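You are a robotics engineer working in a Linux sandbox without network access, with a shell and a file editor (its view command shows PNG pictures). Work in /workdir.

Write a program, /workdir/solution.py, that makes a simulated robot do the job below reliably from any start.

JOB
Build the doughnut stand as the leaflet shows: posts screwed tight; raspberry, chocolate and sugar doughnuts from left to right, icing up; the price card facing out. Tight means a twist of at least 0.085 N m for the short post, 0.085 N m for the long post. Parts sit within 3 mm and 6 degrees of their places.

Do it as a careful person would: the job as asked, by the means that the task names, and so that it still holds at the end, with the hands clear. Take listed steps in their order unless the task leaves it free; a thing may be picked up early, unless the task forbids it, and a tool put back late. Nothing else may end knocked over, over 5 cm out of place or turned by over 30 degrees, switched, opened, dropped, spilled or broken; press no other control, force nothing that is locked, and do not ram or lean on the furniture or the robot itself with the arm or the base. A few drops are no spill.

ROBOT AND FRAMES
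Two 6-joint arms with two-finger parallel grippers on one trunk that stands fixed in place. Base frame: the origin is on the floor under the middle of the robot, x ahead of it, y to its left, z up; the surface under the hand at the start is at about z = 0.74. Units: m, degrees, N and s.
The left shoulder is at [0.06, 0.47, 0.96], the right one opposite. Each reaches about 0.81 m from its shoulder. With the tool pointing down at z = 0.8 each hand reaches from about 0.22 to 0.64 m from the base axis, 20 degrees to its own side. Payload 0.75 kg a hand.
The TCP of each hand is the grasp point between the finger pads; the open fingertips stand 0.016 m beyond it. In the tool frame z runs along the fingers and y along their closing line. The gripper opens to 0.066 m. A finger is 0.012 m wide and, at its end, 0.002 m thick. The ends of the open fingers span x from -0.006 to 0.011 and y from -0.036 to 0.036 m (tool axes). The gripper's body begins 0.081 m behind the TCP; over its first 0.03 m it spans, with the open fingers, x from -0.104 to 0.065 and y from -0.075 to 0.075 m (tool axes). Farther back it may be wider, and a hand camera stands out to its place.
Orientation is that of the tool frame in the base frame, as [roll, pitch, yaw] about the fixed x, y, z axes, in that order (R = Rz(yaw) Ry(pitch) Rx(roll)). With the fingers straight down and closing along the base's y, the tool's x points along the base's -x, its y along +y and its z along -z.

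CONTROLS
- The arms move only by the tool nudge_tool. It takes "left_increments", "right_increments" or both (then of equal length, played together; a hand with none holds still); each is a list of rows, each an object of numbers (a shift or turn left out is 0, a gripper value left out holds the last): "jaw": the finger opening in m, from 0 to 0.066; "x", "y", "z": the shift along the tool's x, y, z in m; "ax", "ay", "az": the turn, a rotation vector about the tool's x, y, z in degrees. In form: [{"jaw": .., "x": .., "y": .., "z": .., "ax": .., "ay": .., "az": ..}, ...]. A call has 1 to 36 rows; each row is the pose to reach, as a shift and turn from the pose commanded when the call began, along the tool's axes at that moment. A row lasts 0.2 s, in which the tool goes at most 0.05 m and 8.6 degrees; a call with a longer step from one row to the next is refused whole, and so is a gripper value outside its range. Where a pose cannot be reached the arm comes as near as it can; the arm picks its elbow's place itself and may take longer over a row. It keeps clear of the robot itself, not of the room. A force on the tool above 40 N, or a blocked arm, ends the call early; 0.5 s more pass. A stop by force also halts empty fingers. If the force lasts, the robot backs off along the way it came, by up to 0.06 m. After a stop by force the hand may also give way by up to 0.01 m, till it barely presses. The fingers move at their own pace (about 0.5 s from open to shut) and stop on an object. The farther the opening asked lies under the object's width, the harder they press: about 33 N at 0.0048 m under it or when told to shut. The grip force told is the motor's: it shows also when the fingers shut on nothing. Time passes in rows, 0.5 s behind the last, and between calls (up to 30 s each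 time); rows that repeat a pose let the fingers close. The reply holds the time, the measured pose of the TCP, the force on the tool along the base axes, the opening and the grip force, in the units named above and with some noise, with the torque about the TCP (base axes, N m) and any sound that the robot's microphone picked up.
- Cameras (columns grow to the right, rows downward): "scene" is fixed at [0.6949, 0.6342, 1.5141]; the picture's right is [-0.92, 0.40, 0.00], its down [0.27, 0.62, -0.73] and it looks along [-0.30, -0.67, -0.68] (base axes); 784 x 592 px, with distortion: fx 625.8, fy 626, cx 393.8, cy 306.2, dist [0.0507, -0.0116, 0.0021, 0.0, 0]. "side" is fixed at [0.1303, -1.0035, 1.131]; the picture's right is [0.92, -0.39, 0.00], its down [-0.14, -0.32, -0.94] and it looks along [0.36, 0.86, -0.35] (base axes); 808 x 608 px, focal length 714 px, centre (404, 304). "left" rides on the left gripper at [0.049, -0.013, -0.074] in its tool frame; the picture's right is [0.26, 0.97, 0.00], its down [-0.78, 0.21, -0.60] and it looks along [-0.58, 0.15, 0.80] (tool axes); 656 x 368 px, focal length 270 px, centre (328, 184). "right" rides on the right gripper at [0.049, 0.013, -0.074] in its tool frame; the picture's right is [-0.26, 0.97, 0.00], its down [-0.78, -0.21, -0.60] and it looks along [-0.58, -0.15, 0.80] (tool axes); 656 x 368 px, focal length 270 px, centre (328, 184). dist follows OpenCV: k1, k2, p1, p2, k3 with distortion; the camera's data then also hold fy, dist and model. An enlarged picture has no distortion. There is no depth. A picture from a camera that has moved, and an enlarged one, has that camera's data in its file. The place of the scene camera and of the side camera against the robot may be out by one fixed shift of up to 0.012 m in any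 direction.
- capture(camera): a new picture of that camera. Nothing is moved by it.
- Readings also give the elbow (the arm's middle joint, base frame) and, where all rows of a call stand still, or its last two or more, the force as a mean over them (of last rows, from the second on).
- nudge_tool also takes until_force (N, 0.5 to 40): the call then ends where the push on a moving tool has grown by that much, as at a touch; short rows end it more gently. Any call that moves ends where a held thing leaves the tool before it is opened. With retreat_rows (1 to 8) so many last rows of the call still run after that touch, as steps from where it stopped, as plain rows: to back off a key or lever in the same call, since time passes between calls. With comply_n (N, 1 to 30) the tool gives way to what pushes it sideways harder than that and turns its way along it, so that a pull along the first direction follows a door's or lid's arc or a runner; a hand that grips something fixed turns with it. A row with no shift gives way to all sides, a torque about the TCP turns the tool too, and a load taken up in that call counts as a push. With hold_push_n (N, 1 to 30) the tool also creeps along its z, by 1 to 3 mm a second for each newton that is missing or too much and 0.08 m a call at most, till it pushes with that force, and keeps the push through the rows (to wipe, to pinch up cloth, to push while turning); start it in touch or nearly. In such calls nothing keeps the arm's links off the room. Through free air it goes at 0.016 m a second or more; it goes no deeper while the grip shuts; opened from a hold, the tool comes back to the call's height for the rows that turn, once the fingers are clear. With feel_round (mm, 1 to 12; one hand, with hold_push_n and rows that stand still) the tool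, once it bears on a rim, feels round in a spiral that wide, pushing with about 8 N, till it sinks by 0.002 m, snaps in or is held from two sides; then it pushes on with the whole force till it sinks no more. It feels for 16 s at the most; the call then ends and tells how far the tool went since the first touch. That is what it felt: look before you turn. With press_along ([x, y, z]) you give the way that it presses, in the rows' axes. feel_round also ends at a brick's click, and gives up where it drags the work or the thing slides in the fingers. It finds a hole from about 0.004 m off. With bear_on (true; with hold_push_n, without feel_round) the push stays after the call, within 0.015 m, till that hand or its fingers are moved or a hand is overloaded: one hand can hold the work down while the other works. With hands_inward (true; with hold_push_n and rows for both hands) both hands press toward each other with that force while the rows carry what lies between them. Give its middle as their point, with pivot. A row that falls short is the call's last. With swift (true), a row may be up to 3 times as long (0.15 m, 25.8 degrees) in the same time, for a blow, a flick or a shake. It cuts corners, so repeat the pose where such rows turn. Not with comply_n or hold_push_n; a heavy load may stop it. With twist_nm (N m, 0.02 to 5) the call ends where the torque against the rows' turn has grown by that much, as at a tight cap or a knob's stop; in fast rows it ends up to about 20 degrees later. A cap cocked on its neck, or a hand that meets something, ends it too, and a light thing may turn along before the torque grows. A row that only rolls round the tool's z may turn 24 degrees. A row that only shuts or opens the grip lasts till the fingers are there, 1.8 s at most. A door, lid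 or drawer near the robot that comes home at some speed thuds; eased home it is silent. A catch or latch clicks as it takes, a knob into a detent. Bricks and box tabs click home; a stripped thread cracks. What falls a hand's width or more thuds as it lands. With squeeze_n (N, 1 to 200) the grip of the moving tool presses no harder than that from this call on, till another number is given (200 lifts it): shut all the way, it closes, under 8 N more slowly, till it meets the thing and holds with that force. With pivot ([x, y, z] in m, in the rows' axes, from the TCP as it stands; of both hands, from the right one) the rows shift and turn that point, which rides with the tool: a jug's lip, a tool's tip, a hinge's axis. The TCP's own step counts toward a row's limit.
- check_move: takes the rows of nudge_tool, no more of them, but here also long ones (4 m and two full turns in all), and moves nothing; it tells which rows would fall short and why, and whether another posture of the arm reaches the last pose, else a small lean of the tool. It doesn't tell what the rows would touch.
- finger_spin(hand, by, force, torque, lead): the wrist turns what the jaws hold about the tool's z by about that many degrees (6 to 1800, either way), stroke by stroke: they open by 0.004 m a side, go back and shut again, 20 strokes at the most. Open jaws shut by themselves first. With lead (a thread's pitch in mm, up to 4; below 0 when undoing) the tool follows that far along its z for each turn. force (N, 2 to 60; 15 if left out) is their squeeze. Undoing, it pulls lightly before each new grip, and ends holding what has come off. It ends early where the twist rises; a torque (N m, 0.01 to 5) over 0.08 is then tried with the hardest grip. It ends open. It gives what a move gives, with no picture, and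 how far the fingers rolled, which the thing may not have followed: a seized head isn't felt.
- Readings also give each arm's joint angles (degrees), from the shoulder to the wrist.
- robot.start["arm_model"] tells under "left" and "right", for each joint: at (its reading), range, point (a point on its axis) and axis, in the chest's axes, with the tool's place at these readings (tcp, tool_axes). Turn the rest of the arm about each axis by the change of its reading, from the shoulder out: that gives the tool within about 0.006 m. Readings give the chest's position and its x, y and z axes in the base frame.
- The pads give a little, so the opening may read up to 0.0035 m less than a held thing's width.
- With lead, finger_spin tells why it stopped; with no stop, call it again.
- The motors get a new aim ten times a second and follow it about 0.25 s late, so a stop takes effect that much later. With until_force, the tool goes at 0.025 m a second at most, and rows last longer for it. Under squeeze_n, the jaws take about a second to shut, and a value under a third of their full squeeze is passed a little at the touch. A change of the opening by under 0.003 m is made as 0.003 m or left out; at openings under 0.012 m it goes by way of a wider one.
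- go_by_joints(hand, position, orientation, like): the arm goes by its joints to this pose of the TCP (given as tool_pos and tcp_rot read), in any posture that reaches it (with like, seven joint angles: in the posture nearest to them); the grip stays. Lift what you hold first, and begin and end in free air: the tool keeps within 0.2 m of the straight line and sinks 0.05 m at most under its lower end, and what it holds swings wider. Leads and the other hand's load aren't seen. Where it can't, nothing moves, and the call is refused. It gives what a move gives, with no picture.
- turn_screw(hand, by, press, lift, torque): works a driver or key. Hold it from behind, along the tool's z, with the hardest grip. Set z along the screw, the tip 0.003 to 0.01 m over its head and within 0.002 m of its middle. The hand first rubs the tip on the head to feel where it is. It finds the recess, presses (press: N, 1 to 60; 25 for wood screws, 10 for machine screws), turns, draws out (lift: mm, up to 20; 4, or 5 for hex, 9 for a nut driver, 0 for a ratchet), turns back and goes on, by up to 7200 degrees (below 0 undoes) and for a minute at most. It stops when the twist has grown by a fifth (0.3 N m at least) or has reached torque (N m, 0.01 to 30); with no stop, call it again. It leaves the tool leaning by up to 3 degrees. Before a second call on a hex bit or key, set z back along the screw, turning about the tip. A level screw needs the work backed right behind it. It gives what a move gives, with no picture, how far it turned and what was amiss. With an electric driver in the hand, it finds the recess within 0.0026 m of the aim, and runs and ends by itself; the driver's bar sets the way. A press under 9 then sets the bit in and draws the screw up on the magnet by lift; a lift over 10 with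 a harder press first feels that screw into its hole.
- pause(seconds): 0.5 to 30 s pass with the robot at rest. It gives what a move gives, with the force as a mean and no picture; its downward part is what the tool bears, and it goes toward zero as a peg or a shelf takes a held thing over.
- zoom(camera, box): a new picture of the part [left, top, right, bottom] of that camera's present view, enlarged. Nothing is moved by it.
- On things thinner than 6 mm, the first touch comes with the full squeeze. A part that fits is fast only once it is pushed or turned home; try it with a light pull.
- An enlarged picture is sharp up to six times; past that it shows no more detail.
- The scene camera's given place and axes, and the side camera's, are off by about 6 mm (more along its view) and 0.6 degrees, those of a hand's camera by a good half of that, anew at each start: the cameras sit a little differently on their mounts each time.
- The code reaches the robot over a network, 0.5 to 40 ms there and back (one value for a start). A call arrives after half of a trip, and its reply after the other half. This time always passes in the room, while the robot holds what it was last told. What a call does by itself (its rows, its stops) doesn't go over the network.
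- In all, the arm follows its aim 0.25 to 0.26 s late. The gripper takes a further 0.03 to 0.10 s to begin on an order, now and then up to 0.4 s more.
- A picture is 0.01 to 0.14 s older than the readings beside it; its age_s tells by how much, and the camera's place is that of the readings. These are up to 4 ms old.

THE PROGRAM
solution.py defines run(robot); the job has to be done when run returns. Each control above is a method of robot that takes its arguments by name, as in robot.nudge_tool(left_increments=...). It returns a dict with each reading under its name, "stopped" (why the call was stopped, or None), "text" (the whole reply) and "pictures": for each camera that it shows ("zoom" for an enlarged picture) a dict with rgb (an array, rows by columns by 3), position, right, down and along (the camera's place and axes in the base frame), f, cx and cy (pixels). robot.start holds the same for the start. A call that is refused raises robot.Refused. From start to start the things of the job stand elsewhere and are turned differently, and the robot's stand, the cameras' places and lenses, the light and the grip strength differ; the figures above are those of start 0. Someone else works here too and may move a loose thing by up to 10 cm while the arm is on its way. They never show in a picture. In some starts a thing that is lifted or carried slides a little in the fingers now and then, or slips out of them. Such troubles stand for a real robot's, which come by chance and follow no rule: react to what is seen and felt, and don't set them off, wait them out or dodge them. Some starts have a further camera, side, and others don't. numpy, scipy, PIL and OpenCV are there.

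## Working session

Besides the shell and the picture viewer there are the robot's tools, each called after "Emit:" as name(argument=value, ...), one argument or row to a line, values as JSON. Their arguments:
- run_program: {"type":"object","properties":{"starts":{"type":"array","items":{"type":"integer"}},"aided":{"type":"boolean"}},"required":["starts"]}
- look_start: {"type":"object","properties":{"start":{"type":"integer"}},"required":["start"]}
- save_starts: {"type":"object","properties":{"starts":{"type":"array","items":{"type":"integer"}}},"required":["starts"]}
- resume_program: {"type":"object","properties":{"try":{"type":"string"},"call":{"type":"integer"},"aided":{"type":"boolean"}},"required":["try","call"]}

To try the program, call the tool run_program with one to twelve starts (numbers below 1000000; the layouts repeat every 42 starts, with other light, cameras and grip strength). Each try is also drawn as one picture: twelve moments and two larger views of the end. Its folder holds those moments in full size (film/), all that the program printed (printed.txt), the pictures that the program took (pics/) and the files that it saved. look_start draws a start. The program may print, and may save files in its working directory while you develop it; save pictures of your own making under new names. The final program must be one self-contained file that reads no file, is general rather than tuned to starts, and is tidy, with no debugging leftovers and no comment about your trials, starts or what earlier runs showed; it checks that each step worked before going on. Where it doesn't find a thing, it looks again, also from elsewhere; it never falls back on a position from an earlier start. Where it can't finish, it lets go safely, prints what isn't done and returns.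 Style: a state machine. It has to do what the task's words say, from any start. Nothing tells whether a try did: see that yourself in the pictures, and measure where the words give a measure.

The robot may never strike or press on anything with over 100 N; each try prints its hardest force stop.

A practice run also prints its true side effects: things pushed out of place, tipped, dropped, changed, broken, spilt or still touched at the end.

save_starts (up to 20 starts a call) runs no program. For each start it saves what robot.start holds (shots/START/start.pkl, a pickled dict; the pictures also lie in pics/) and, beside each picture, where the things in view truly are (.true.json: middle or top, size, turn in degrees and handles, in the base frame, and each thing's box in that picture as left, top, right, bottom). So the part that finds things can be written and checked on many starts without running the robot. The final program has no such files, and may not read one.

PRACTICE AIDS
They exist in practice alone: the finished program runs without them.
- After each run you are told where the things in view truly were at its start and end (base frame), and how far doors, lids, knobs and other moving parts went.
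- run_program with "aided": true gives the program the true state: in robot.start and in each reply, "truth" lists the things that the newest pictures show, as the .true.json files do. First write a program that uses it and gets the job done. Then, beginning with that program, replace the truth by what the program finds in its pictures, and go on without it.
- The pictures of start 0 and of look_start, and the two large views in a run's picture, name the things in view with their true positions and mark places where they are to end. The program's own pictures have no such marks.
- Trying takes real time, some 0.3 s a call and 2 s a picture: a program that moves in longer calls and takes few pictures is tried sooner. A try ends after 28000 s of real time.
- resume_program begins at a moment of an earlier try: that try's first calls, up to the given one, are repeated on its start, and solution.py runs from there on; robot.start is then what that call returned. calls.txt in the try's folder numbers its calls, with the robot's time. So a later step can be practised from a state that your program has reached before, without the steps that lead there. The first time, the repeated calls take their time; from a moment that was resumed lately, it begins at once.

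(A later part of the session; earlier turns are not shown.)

```bash
cd /workdir && wc -l src/*.py && ls dev runs | head -120
```

```text
    38 src/10_head.py
    79 src/20_geom.py
   246 src/30_arm.py
    87 src/35_room.py
   174 src/40_view.py
   159 src/45_atlas.py
   126 src/50_stand.py
   100 src/55_calib.py
   116 src/58_things.py
   123 src/60_bench.py
   254 src/65_plan.py
   400 src/70_skills.py
   142 src/80_machine.py
  2044 total
dev:
an1.py
an2.py
an3.py
an4.py
an5.py
an6.py
an7.py
benches.pkl
benches2.pkl
build.py
common.py
e1.py
e2.py
e3.py
ed.py
hook.py
kin.py
l1.py
mont.py
none.py
ov.py
r535.py
ref0.pkl
reg1.pkl
resume.py
rolls.sh
show.py
t1.py
t10.py
t11.py
t12.py
t13.py
t14.py
t15.py
t16.py
t17.py
t18.py
t2.py
t20.py
t21.py
t22.py
t23.py
t24.py
t3.py
t4.py
t5.py
t6.py
t7.py
t8.py
t9.py
tile.py
truth.pkl
vis0.py
x0.py
x1.py
x2.py
x3.py
x4.py
x5.py
x6.py
x7.py
xtq.py

runs:
003_start0
004_start0
005_start0
005_start5
006_start5
007_start5
008_start21
009_start21
010_start21
011_start21
012_start21
013_start21
014_start4
015_start4
016_start4
017_start4
018_start21
019_start21
020_start1
020_start12
020_start13
020_start18
020_start19
020_start2
020_start23
020_start28
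021_start1
022_start1
022_start21
022_start4
023_start4
024_start4
025_start4
```

```bash
cd /workdir && cat src/10_head.py src/20_geom.py src/30_arm.py src/35_room.py
```

```text
"""Builds the doughnut stand of the leaflet."""
from enum import Enum, auto

import cv2
import numpy as np
from scipy import ndimage
from scipy.optimize import least_squares
from scipy.spatial.transform import Rotation

# ---------------------------------------------------------------- the parts (m)
TABLE = 0.740
TRAY = TABLE + 0.006
SLAB = np.array([0.270, 0.130, 0.025])
MARBLE = TABLE + 0.028
# Places on the stand: origin in the middle of the marble's top, -y towards the customer.
STUDS = np.array([[-0.085, 0.022, 0.0], [0.0, 0.022, 0.0], [0.085, 0.022, 0.0]])
STUD_HEIGHT = 0.017
SLOT = np.array([0.0, -0.048, 0.0])
BRASS = np.array([0.074, 0.012, 0.011])
SLOT_FLOOR = 0.005
DISC_RADIUS, DISC_HEIGHT = 0.029, 0.009
RING_RADIUS, RING_HEIGHT = 0.029, 0.021
POST_RADIUS, FERRULE = 0.007, 0.011
POST_LENGTHS = {"short post": 0.085, "long post": 0.106}
CARD = np.array([0.060, 0.003, 0.046])
RACK, RACK_HOLES, RACK_FLOOR = np.array([0.180, 0.060, 0.030]), (-0.06, 0.0, 0.06), 0.008
HOLDER, HOLDER_FLOOR = np.array([0.076, 0.052, 0.012]), 0.012
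LEAFLET, LEAFLET_LEAN = np.array([0.43, 0.30]), 0.25
# What goes on each stud, from left to right as the customer sees it.
POSTS = ("short post", "long post", "short post")
FLAVOURS, RING_COUNTS = ("raspberry", "chocolate", "sugar"), (3, 4, 3)
UP = np.array([0.0, 0.0, 1.0])


class Setback(Exception):
    """A step did not work out; the state machine looks again and repeats it."""


# ---------------------------------------------------------------- geometry
def rot_y(degrees):
    c, s = np.cos(np.radians(degrees)), np.sin(np.radians(degrees))
    return np.array([[c, 0.0, s], [0.0, 1.0, 0.0], [-s, 0.0, c]])


def rot_z(degrees):
    c, s = np.cos(np.radians(degrees)), np.sin(np.radians(degrees))
    return np.array([[c, -s, 0.0], [s, c, 0.0], [0.0, 0.0, 1.0]])


def pose(position=(0.0, 0.0, 0.0), rotation=None):
    matrix = np.eye(4)
    matrix[:3, 3] = position
    if rotation is not None:
        matrix[:3, :3] = rotation
    return matrix


def inverse(frame):
    return pose(-frame[:3, :3].T @ frame[:3, 3], frame[:3, :3].T)


def apply(frame, points):
    return np.asarray(points, float) @ frame[:3, :3].T + frame[:3, 3]


def shifted(frame, shift):
    return pose(frame[:3, 3] + shift, frame[:3, :3])


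def levelled(frame, height):
    return pose(np.r_[frame[:2, 3], height], rot_z(heading(frame[:3, 0])))


def from_twist(twist):
    """Pose from a shift (m) and a rotation vector (degrees)."""
    return pose(twist[:3], cv2.Rodrigues(np.radians(np.asarray(twist[3:6], float)))[0])


def to_twist(frame):
    return np.r_[frame[:3, 3], Rotation.from_matrix(frame[:3, :3]).as_rotvec(degrees=True)]


def heading(vector):
    return np.degrees(np.arctan2(vector[1], vector[0]))


def wrap(degrees):
    return (degrees + 180.0) % 360.0 - 180.0


def lean(axis):
    """Angle between an axis and the vertical."""
    return np.degrees(np.arccos(min(1.0, abs(axis[2]))))


def flat_distance(a, b):
    return np.linalg.norm(np.asarray(a)[..., :2] - np.asarray(b)[..., :2], axis=-1)


def tool_rotation(azimuth, tilt=0.0):
    """Fingers down, leaning by tilt towards azimuth, closing level and across it."""
    return rot_z(azimuth) @ rot_y(180.0 - tilt)


def lathe(profile, sides=48):
    """Points of a round body from its (radius, height) profile."""
    turn = np.linspace(0.0, 2 * np.pi, sides, endpoint=False)
    return np.array([[r * np.cos(a), r * np.sin(a), z] for r, z in profile for a in turn])


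def block(low, high, step=np.inf):
    """Points on the surface of a box, at most step apart."""
    axes = [np.linspace(a, b, max(2, int(np.ceil((b - a) / step)) + 1)) for a, b in zip(low, high)]
    points = np.stack(np.meshgrid(*axes, indexing="ij"), -1).reshape(-1, 3)
    return points[(np.isclose(points, low) | np.isclose(points, high)).any(1)]


# ---------------------------------------------------------------- the arms
SHOULDERS = {"left": np.array([0.06, 0.47, 0.96]), "right": np.array([0.06, -0.47, 0.96])}
UPPER_ARM = np.array([0.06, 0.0, 0.30])
FOREARM, HAND_LENGTH = 0.30, 0.1998
JOINT_LOW = np.array([-110.0, -60.0, 22.0, -100.0, 6.0, -168.0])
JOINT_HIGH = np.array([110.0, 69.5, 165.0, 100.0, 121.0, 168.0])
WIDE_OPEN = 0.066
HAND_FOCAL, HAND_PICTURE = 270.0, np.array([656, 368])
FINGERTIP = np.array([0.0015, 0.0, 0.016])
# Cross sections of a finger: z, lowest x, highest x, inner and outer y beyond the half opening.
FINGER = np.array([[0.016, -0.004, 0.007, 0.0, 0.002], [-0.025, -0.019, 0.016, 0.0035, 0.020],
                   [-0.045, -0.028, 0.028, 0.005, 0.026], [-0.068, -0.021, 0.020, 0.007, 0.026]])
HAND_BODY = np.vstack([block((-0.020, -0.075, -0.097), (0.020, 0.075, -0.074), 0.014),
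                       block((0.038, -0.025, -0.092), (0.062, 0.025, -0.070), 0.014),
                       block((-0.116, -0.025, -0.135), (-0.060, 0.025, -0.095), 0.018),
                       block((-0.040, -0.030, -0.200), (0.040, 0.030, -0.100), 0.030)])


def finger_section(row, side, opening):
    z, x0, x1, y0, y1 = row
    return [[x, side * (opening / 2 + y), z] for x in (x0, (x0 + x1) / 2, x1) for y in (y0, y1)]


def hand_points(opening):
    """Points all over the hand, in the tool frame."""
    rows = [[np.interp(-z, -FINGER[:, 0], column) for column in FINGER.T]
            for z in np.linspace(FINGER[0, 0], FINGER[-1, 0], 13)]
    return np.vstack([HAND_BODY] + [finger_section(row, side, opening) for row in rows for side in (-1, 1)])


class Arm:
    """One arm, with a model of its joint errors and of its joints' friction.

    Poses are true poses in the base frame; joints are in the terms of the readings.
    """

    def __init__(self, robot, hand):
        self.robot, self.hand = robot, hand
        self.side = 1.0 if hand == "right" else -1.0
        self.shoulder = SHOULDERS[hand]
        self.errors = np.zeros(15)          # joint offsets, gravity flex, camera mount
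        self.lag_trim = np.zeros((6, 2))    # learnt part of the lag, by joint and direction
        self.command = None                 # joints last commanded; None when not known
        self.load = None                    # points of the held thing, in the tool frame
        self.table_tint = None
        self.take_reading(robot.start)
        self.jaw = self.opening
        self.nominal_mount = inverse(self.forward(self.q)) @ picture_pose(robot.start["pictures"][hand])

    # ---- model
    def chain(self, q):
        turned = rot_z(self.side * q[0])
        upper = turned @ rot_y(q[1])
        fore = upper @ rot_y(q[2])
        rolled = fore @ rot_z(self.side * q[3])
        tool = rolled @ rot_y(q[4]) @ rot_z(self.side * q[5])
        elbow = self.shoulder + upper @ UPPER_ARM
        wrist = elbow + fore[:, 2] * FOREARM
        points = np.array([self.shoulder, self.shoulder, elbow, wrist, wrist, wrist])
        axes = np.array([self.side * UP, turned[:, 1], turned[:, 1], self.side * fore[:, 2], rolled[:, 1],
                         self.side * tool[:, 2]])
        return pose(wrist + tool[:, 2] * HAND_LENGTH, tool), points, axes

    def forward(self, q):
        return self.chain(q)[0]

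    def backward(self, tool):
        wrist = tool[:3, 3] - tool[:3, 2] * HAND_LENGTH - self.shoulder
        span, upper = np.linalg.norm(wrist), np.linalg.norm(UPPER_ARM)
        if not 0.1 < span < upper + FOREARM:
            return None
        at_shoulder = np.degrees(np.arccos((upper ** 2 + span ** 2 - FOREARM ** 2) / (2 * upper * span)))
        at_wrist = np.degrees(np.arccos((FOREARM ** 2 + span ** 2 - upper ** 2) / (2 * FOREARM * span)))
        slope = heading((wrist[2], np.hypot(wrist[0], wrist[1])))
        lift = slope - at_shoulder - heading(UPPER_ARM[[2, 0]])
        rest = (rot_z(heading(wrist)) @ rot_y(slope + at_wrist)).T @ tool[:3, :3]
        return np.array([self.side * heading(wrist), lift, slope + at_wrist - lift, self.side * heading(rest[:, 2]),
                         np.degrees(np.arccos(np.clip(rest[2, 2], -1, 1))),
                         self.side * heading((-rest[2, 0], rest[2, 1]))])

    @staticmethod
    def weight_torques(q):
        """Rough torques of the arm's own weight about the shoulder, the elbow and the wrist (N m)."""
        upper = np.linalg.norm(UPPER_ARM) * np.sin(np.radians(q[1] + heading(UPPER_ARM[[2, 0]])))
        fore = FOREARM * np.sin(np.radians(q[1] + q[2]))
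        hand = 0.08 * np.sin(np.radians(q[1] + q[2] + q[4] * np.sign(np.cos(np.radians(q[3])))))
        return 7.85 * np.array([2.5 * upper + 1.5 * fore + hand, 1.5 * fore + hand, hand])

    def joint_errors(self, q, errors):
        total = errors[:6].copy()
        total[[1, 2, 4]] += errors[6:9] * self.weight_torques(q)
        return total

    def tool_at(self, q, errors=None):
        return self.forward(q + self.joint_errors(q, self.errors if errors is None else errors))

    def mount(self, errors=None):
        return self.nominal_mount @ from_twist((self.errors if errors is None else errors)[9:])

    def joints_for(self, tool):
        """The readings at which the tool truly has this pose, or None if it is out of reach."""
        q = self.backward(tool)
        if q is None:
            return None
        q = q - self.joint_errors(q - self.joint_errors(q, self.errors), self.errors)
        return q if np.all(q > JOINT_LOW) and np.all(q < JOINT_HIGH) else None

    @property
    def tool(self):
        return self.tool_at(self.q)

    def bearing(self, place):
        return heading(np.asarray(place)[:2] - self.shoulder[:2])

    def take_reading(self, reply):
        """Fuses the rounded joint angles with the finer readings of the tool and the elbow."""
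        q = np.delete(np.array(reply[self.hand + "_joint angles"], float), 2)
        turn = Rotation.from_euler("xyz", reply[self.hand + "_tcp_rot"], degrees=True).as_matrix()
        tool, points, axes = self.chain(q)
        at_tool = np.radians(np.cross(axes, tool[:3, 3] - points).T)
        at_elbow = np.radians(np.cross(axes, points[2] - points).T) * (np.arange(6) < 2)
        metre = 700.0
        slopes = np.vstack([np.eye(6), axes.T, metre * at_tool, metre * at_elbow])
        misses = np.r_[np.zeros(6), to_twist(pose(rotation=turn @ tool[:3, :3].T))[3:],
                       metre * (reply[self.hand + "_tool_pos"] - tool[:3, 3]),
                       metre * (reply[self.hand + "_elbow"] - points[2])]
        self.q = q + np.linalg.lstsq(slopes, misses, rcond=None)[0]
        self.opening = reply[self.hand + "_opening"]
        self.reply = reply

    # ---- motion
    def lag(self, q, way):
        """How far each joint ends from its command when it moves the given way (-1, 0 or 1)."""
        shoulder, elbow, wrist = self.weight_torques(q)
        sag = np.array([0.0, 0.165 * shoulder, 0.15 * elbow, 0.0, 0.1 + 0.3 * wrist, 0.0])
        friction = np.array([0.30, 0.108 * abs(shoulder), 0.42, 0.18, 0.22, 0.40])
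        trim = np.where(way == 0, self.lag_trim.mean(1), self.lag_trim[np.arange(6), (way > 0).astype(int)])
        return sag - way * friction + trim

    def sync(self):
        """Makes the commanded pose known again, without moving."""
        command = self.q - self.lag(self.q, np.zeros(6))
        command[2] = max(command[2], JOINT_LOW[2] - 6.0)
        tool = self.forward(command)
        self.take_reading(self.robot.go_by_joints(
            hand=self.hand, position=tool[:3, 3].tolist(), like=np.insert(command, 2, 0.0).tolist(),
            orientation=Rotation.from_matrix(tool[:3, :3]).as_euler("xyz", degrees=True).tolist()))
        self.command = command

    def nudge(self, twists, **options):
        rows = [dict(zip(("x", "y", "z", "ax", "ay", "az"), map(float, twist)), jaw=float(self.jaw))
                for twist in twists]
        self.take_reading(self.robot.nudge_tool(**{self.hand + "_increments": rows}, **options))

    def send(self, commands, **options):
        """Plays joint commands, a row each, with rows put in between where a step is too long."""
        if self.command is None:
            self.sync()
        rows = [self.command]
        for command in commands:
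            step = to_twist(inverse(self.forward(rows[-1])) @ self.forward(command))
            parts = int(max(np.linalg.norm(step[:3]) / 0.045, np.linalg.norm(step[3:]) / 8.0)) + 1
            rows += list(np.linspace(rows[-1], command, parts + 1)[1:])
        for first in range(1, len(rows), 36):
            origin = inverse(self.forward(self.command))
            batch = rows[first:first + 36]
            self.nudge([to_twist(origin @ self.forward(row)) for row in batch], **options)
            self.command = batch[-1]
            if self.reply["stopped"]:
                self.command = None
                raise Setback(f"the {self.hand} arm was stopped: {self.reply['stopped']}")

    def follow(self, path, learn=True, rest=0):
        """Leads the joints along a path, commanding each ahead by its friction."""
        if self.command is None:
            self.sync()
        way, anchor, commands = np.zeros(6), self.q.copy(), []
        for q in path:
            moving = np.abs(q - anchor) > (0.04, 0.07, 0.08, 0.1, 0.1, 0.3)
            way = np.where(moving, np.sign(q - anchor), way)
            anchor = np.where(moving, q, anchor)
            commands.append(q - self.lag(q, way))
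        self.send(commands + commands[-1:] * rest)
        miss = self.q - path[-1]
        if learn and np.abs(miss).max() < 2.0:
            for joint in np.flatnonzero(way):
                self.lag_trim[joint, int(way[joint] > 0)] += 0.4 * miss[joint]
            self.lag_trim = np.clip(self.lag_trim, -0.7, 0.7)

    def line_path(self, start, goal, speed):
        """Joints along a straight line of the tool, a row apart; None if a part is out of reach."""
        twist = to_twist(inverse(start) @ goal)
        rows = int(max(np.linalg.norm(twist[:3]) / (0.2 * speed), np.linalg.norm(twist[3:]) / 5.0)) + 1
        path = [self.joints_for(start @ from_twist(twist * (row + 1) / rows)) for row in range(rows)]
        return None if any(q is None for q in path) else path

    def line(self, goal, speed=0.05, **options):
        path = self.line_path(self.tool, goal, speed)
        if path is None:
            raise Setback(f"a pose is out of the {self.hand} arm's reach")
        self.follow(path, **options)

    def glide(self, corners, speed=0.2):
        """Runs through joint corners with a soft start and a soft stop."""
        corners = np.array([self.q] + list(corners))
        tools = [self.forward(q) for q in corners]
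        steps = [to_twist(inverse(a) @ b) for a, b in zip(tools, tools[1:])]
        rows = np.cumsum([0.0] + [max(np.linalg.norm(step[:3]) / (0.2 * speed), np.linalg.norm(step[3:]) / 7.5,
                                      np.abs(turn).max() / 7.5, 1e-3)
                                  for step, turn in zip(steps, np.diff(corners, axis=0))])
        count = int(np.ceil(rows[-1])) + 3
        paces = np.minimum(1.0, np.minimum(np.arange(1, count + 1), np.arange(count, 0, -1)) / 3.0)
        stations = np.cumsum(paces) / paces.sum() * rows[-1]
        self.follow([np.array([np.interp(s, rows, column) for column in corners.T]) for s in stations], rest=1)

    def settle(self, goal, point=FINGERTIP, level=0.0007, height=0.001, tries=8):
        """Corrects the pose until a point of the tool is within the tolerances of its place."""
        for _ in range(tries):
            miss = apply(self.tool, point) - apply(goal, point)
            if np.hypot(miss[0], miss[1]) <= level and abs(miss[2]) <= height:
                return True
            self.line(goal)
        return False

    def grip(self, opening, squeeze=200, rows=3):
        """Sets the fingers while the arm stands still."""
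        self.jaw = opening
        if self.command is None:
            self.nudge(np.zeros((rows, 6)), squeeze_n=squeeze)
        else:
            self.send([self.q - self.lag(self.q, np.zeros(6))] * rows, squeeze_n=squeeze)

    def roll(self, degrees, pace=20.0, **options):
        """Turns the tool about its own axis; tells whether the turn ran to its end."""
        if self.command is None:
            self.sync()
        angles = np.linspace(0, degrees, int(abs(degrees) / pace) + 2)[1:]
        self.nudge([(0, 0, 0, 0, 0, angle) for angle in angles], **options)
        self.command = None if self.reply["stopped"] else self.command + np.eye(6)[5] * self.side * degrees
        return not self.reply["stopped"]

    # ---- the hand's camera
    def look(self):
        return View(self.robot.capture(camera=self.hand)["pictures"][self.hand], self)


# ---------------------------------------------------------------- keeping clear
def prism(centre, top, half=(0.0, 0.0), radius=0.0, yaw=0.0, slope=0.0):
    """An obstacle from the table up to top: a box grown by radius, leaning along its x by slope."""
    return np.array([centre[0], centre[1], top, half[0], half[1], radius,
                     np.cos(np.radians(yaw)), np.sin(np.radians(yaw)), slope])


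def clearance(points, obstacles):
    """The least distance from points (..., n, 3) to the obstacles; below zero inside one."""
    if not len(obstacles):
        return np.full(points.shape[:-2], 1.0)
    x, y, top, half_x, half_y, radius, cos, sin, slope = np.array(obstacles, np.float32).T
    points = points.astype(np.float32)
    dx, dy, z = points[..., 0:1] - x, points[..., 1:2] - y, points[..., 2:3]
    along = np.abs(dx * cos + dy * sin - slope * (z - TABLE)) - half_x
    across = np.abs(dy * cos - dx * sin) - half_y
    beside = np.hypot(np.maximum(along, 0), np.maximum(across, 0)) + np.minimum(np.maximum(along, across), 0) - radius
    gap = np.hypot(np.maximum(beside, 0), np.maximum(z - top, 0)) + np.minimum(np.maximum(beside, z - top), 0)
    return gap.min(axis=(-1, -2))


GROUND = prism((0.5, 0.0), TRAY, (2.0, 2.0))


def moving_points(arm):
    points = hand_points(arm.opening)
    return points if arm.load is None else np.vstack([points, arm.load])


def raised(arm, tool, height):
    """Joints for this pose lifted to a height, drawn in towards the shoulder as far as that needs."""
    inward = np.r_[arm.shoulder[:2] - tool[:2, 3], 0.0] / flat_distance(arm.shoulder, tool[:3, 3])
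    for pull in np.arange(0.0, 0.2, 0.01):
        q = arm.joints_for(shifted(tool, pull * inward + max(0.0, height - tool[2, 3]) * UP))
        if q is not None:
            return q
    return None


def route_clearance(arm, corners, obstacles):
    """By how much a route keeps more than its due distance, which is less near its two ends."""
    points, route = moving_points(arm), [arm.q]
    for corner in corners:
        route += list(np.linspace(route[-1], corner, int(np.abs(corner - route[-1]).max() / 2.0) + 2)[1:])
    tools = [arm.tool_at(q) for q in route]
    gaps = np.array([clearance(apply(tool, points), obstacles) for tool in tools])
    places = np.array([tool[:3, 3] for tool in tools])
    due = np.full(len(route), 0.025)
    for end in (0, -1):
        due = np.minimum(due, gaps[end] - 0.003 + 0.2 * np.maximum(np.linalg.norm(places - places[end], axis=1) - 0.04, 0))
    return np.min(gaps - due)


def travel(arm, goal, obstacles, speed=0.2):
    """Takes the arm to these joints by the lowest route that is clear."""
    if goal is None:
        raise Setback(f"a pose is out of the {arm.hand} arm's reach")
    obstacles, routes = list(obstacles) + [GROUND], []
    for height in (0.0, 0.82, 0.86, 0.90, 0.94, 0.98, 1.04, 1.10):
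        corners = [raised(arm, arm.tool, height), raised(arm, arm.tool_at(goal), height), goal] if height else [goal]
        if any(corner is None for corner in corners):
            continue
        routes.append((route_clearance(arm, corners, obstacles), corners))
        if routes[-1][0] >= 0:
            break
    spare, corners = max(routes, key=lambda route: route[0])
    if spare < -0.015:
        raise Setback(f"the {arm.hand} arm has no clear route")
    arm.glide(corners, speed)


def tool_seeing(arm, target, distance, rotation, row=110):
    """The tool pose with this rotation from which the target shows in the given row, midway across."""
    ray = np.array([0.0, (row - 184) / 270, 1.0])
    return pose(target - rotation @ apply(arm.mount(), distance * ray / np.linalg.norm(ray)), rotation)


def viewpoint(arm, target, distance, obstacles, turn=0.0, least_tilt=-10):
    """Joints from which the hand's camera looks at the target as steeply as it can; None if it cannot."""
    for tilt in range(least_tilt, 51, 10):
        tool = tool_seeing(arm, target, distance, tool_rotation(arm.bearing(target), tilt) @ rot_z(turn))
        q = arm.joints_for(tool)
        if q is not None and q[4] > 12 and clearance(apply(tool, moving_points(arm)), obstacles) > 0.02:
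            return q
    return None
```

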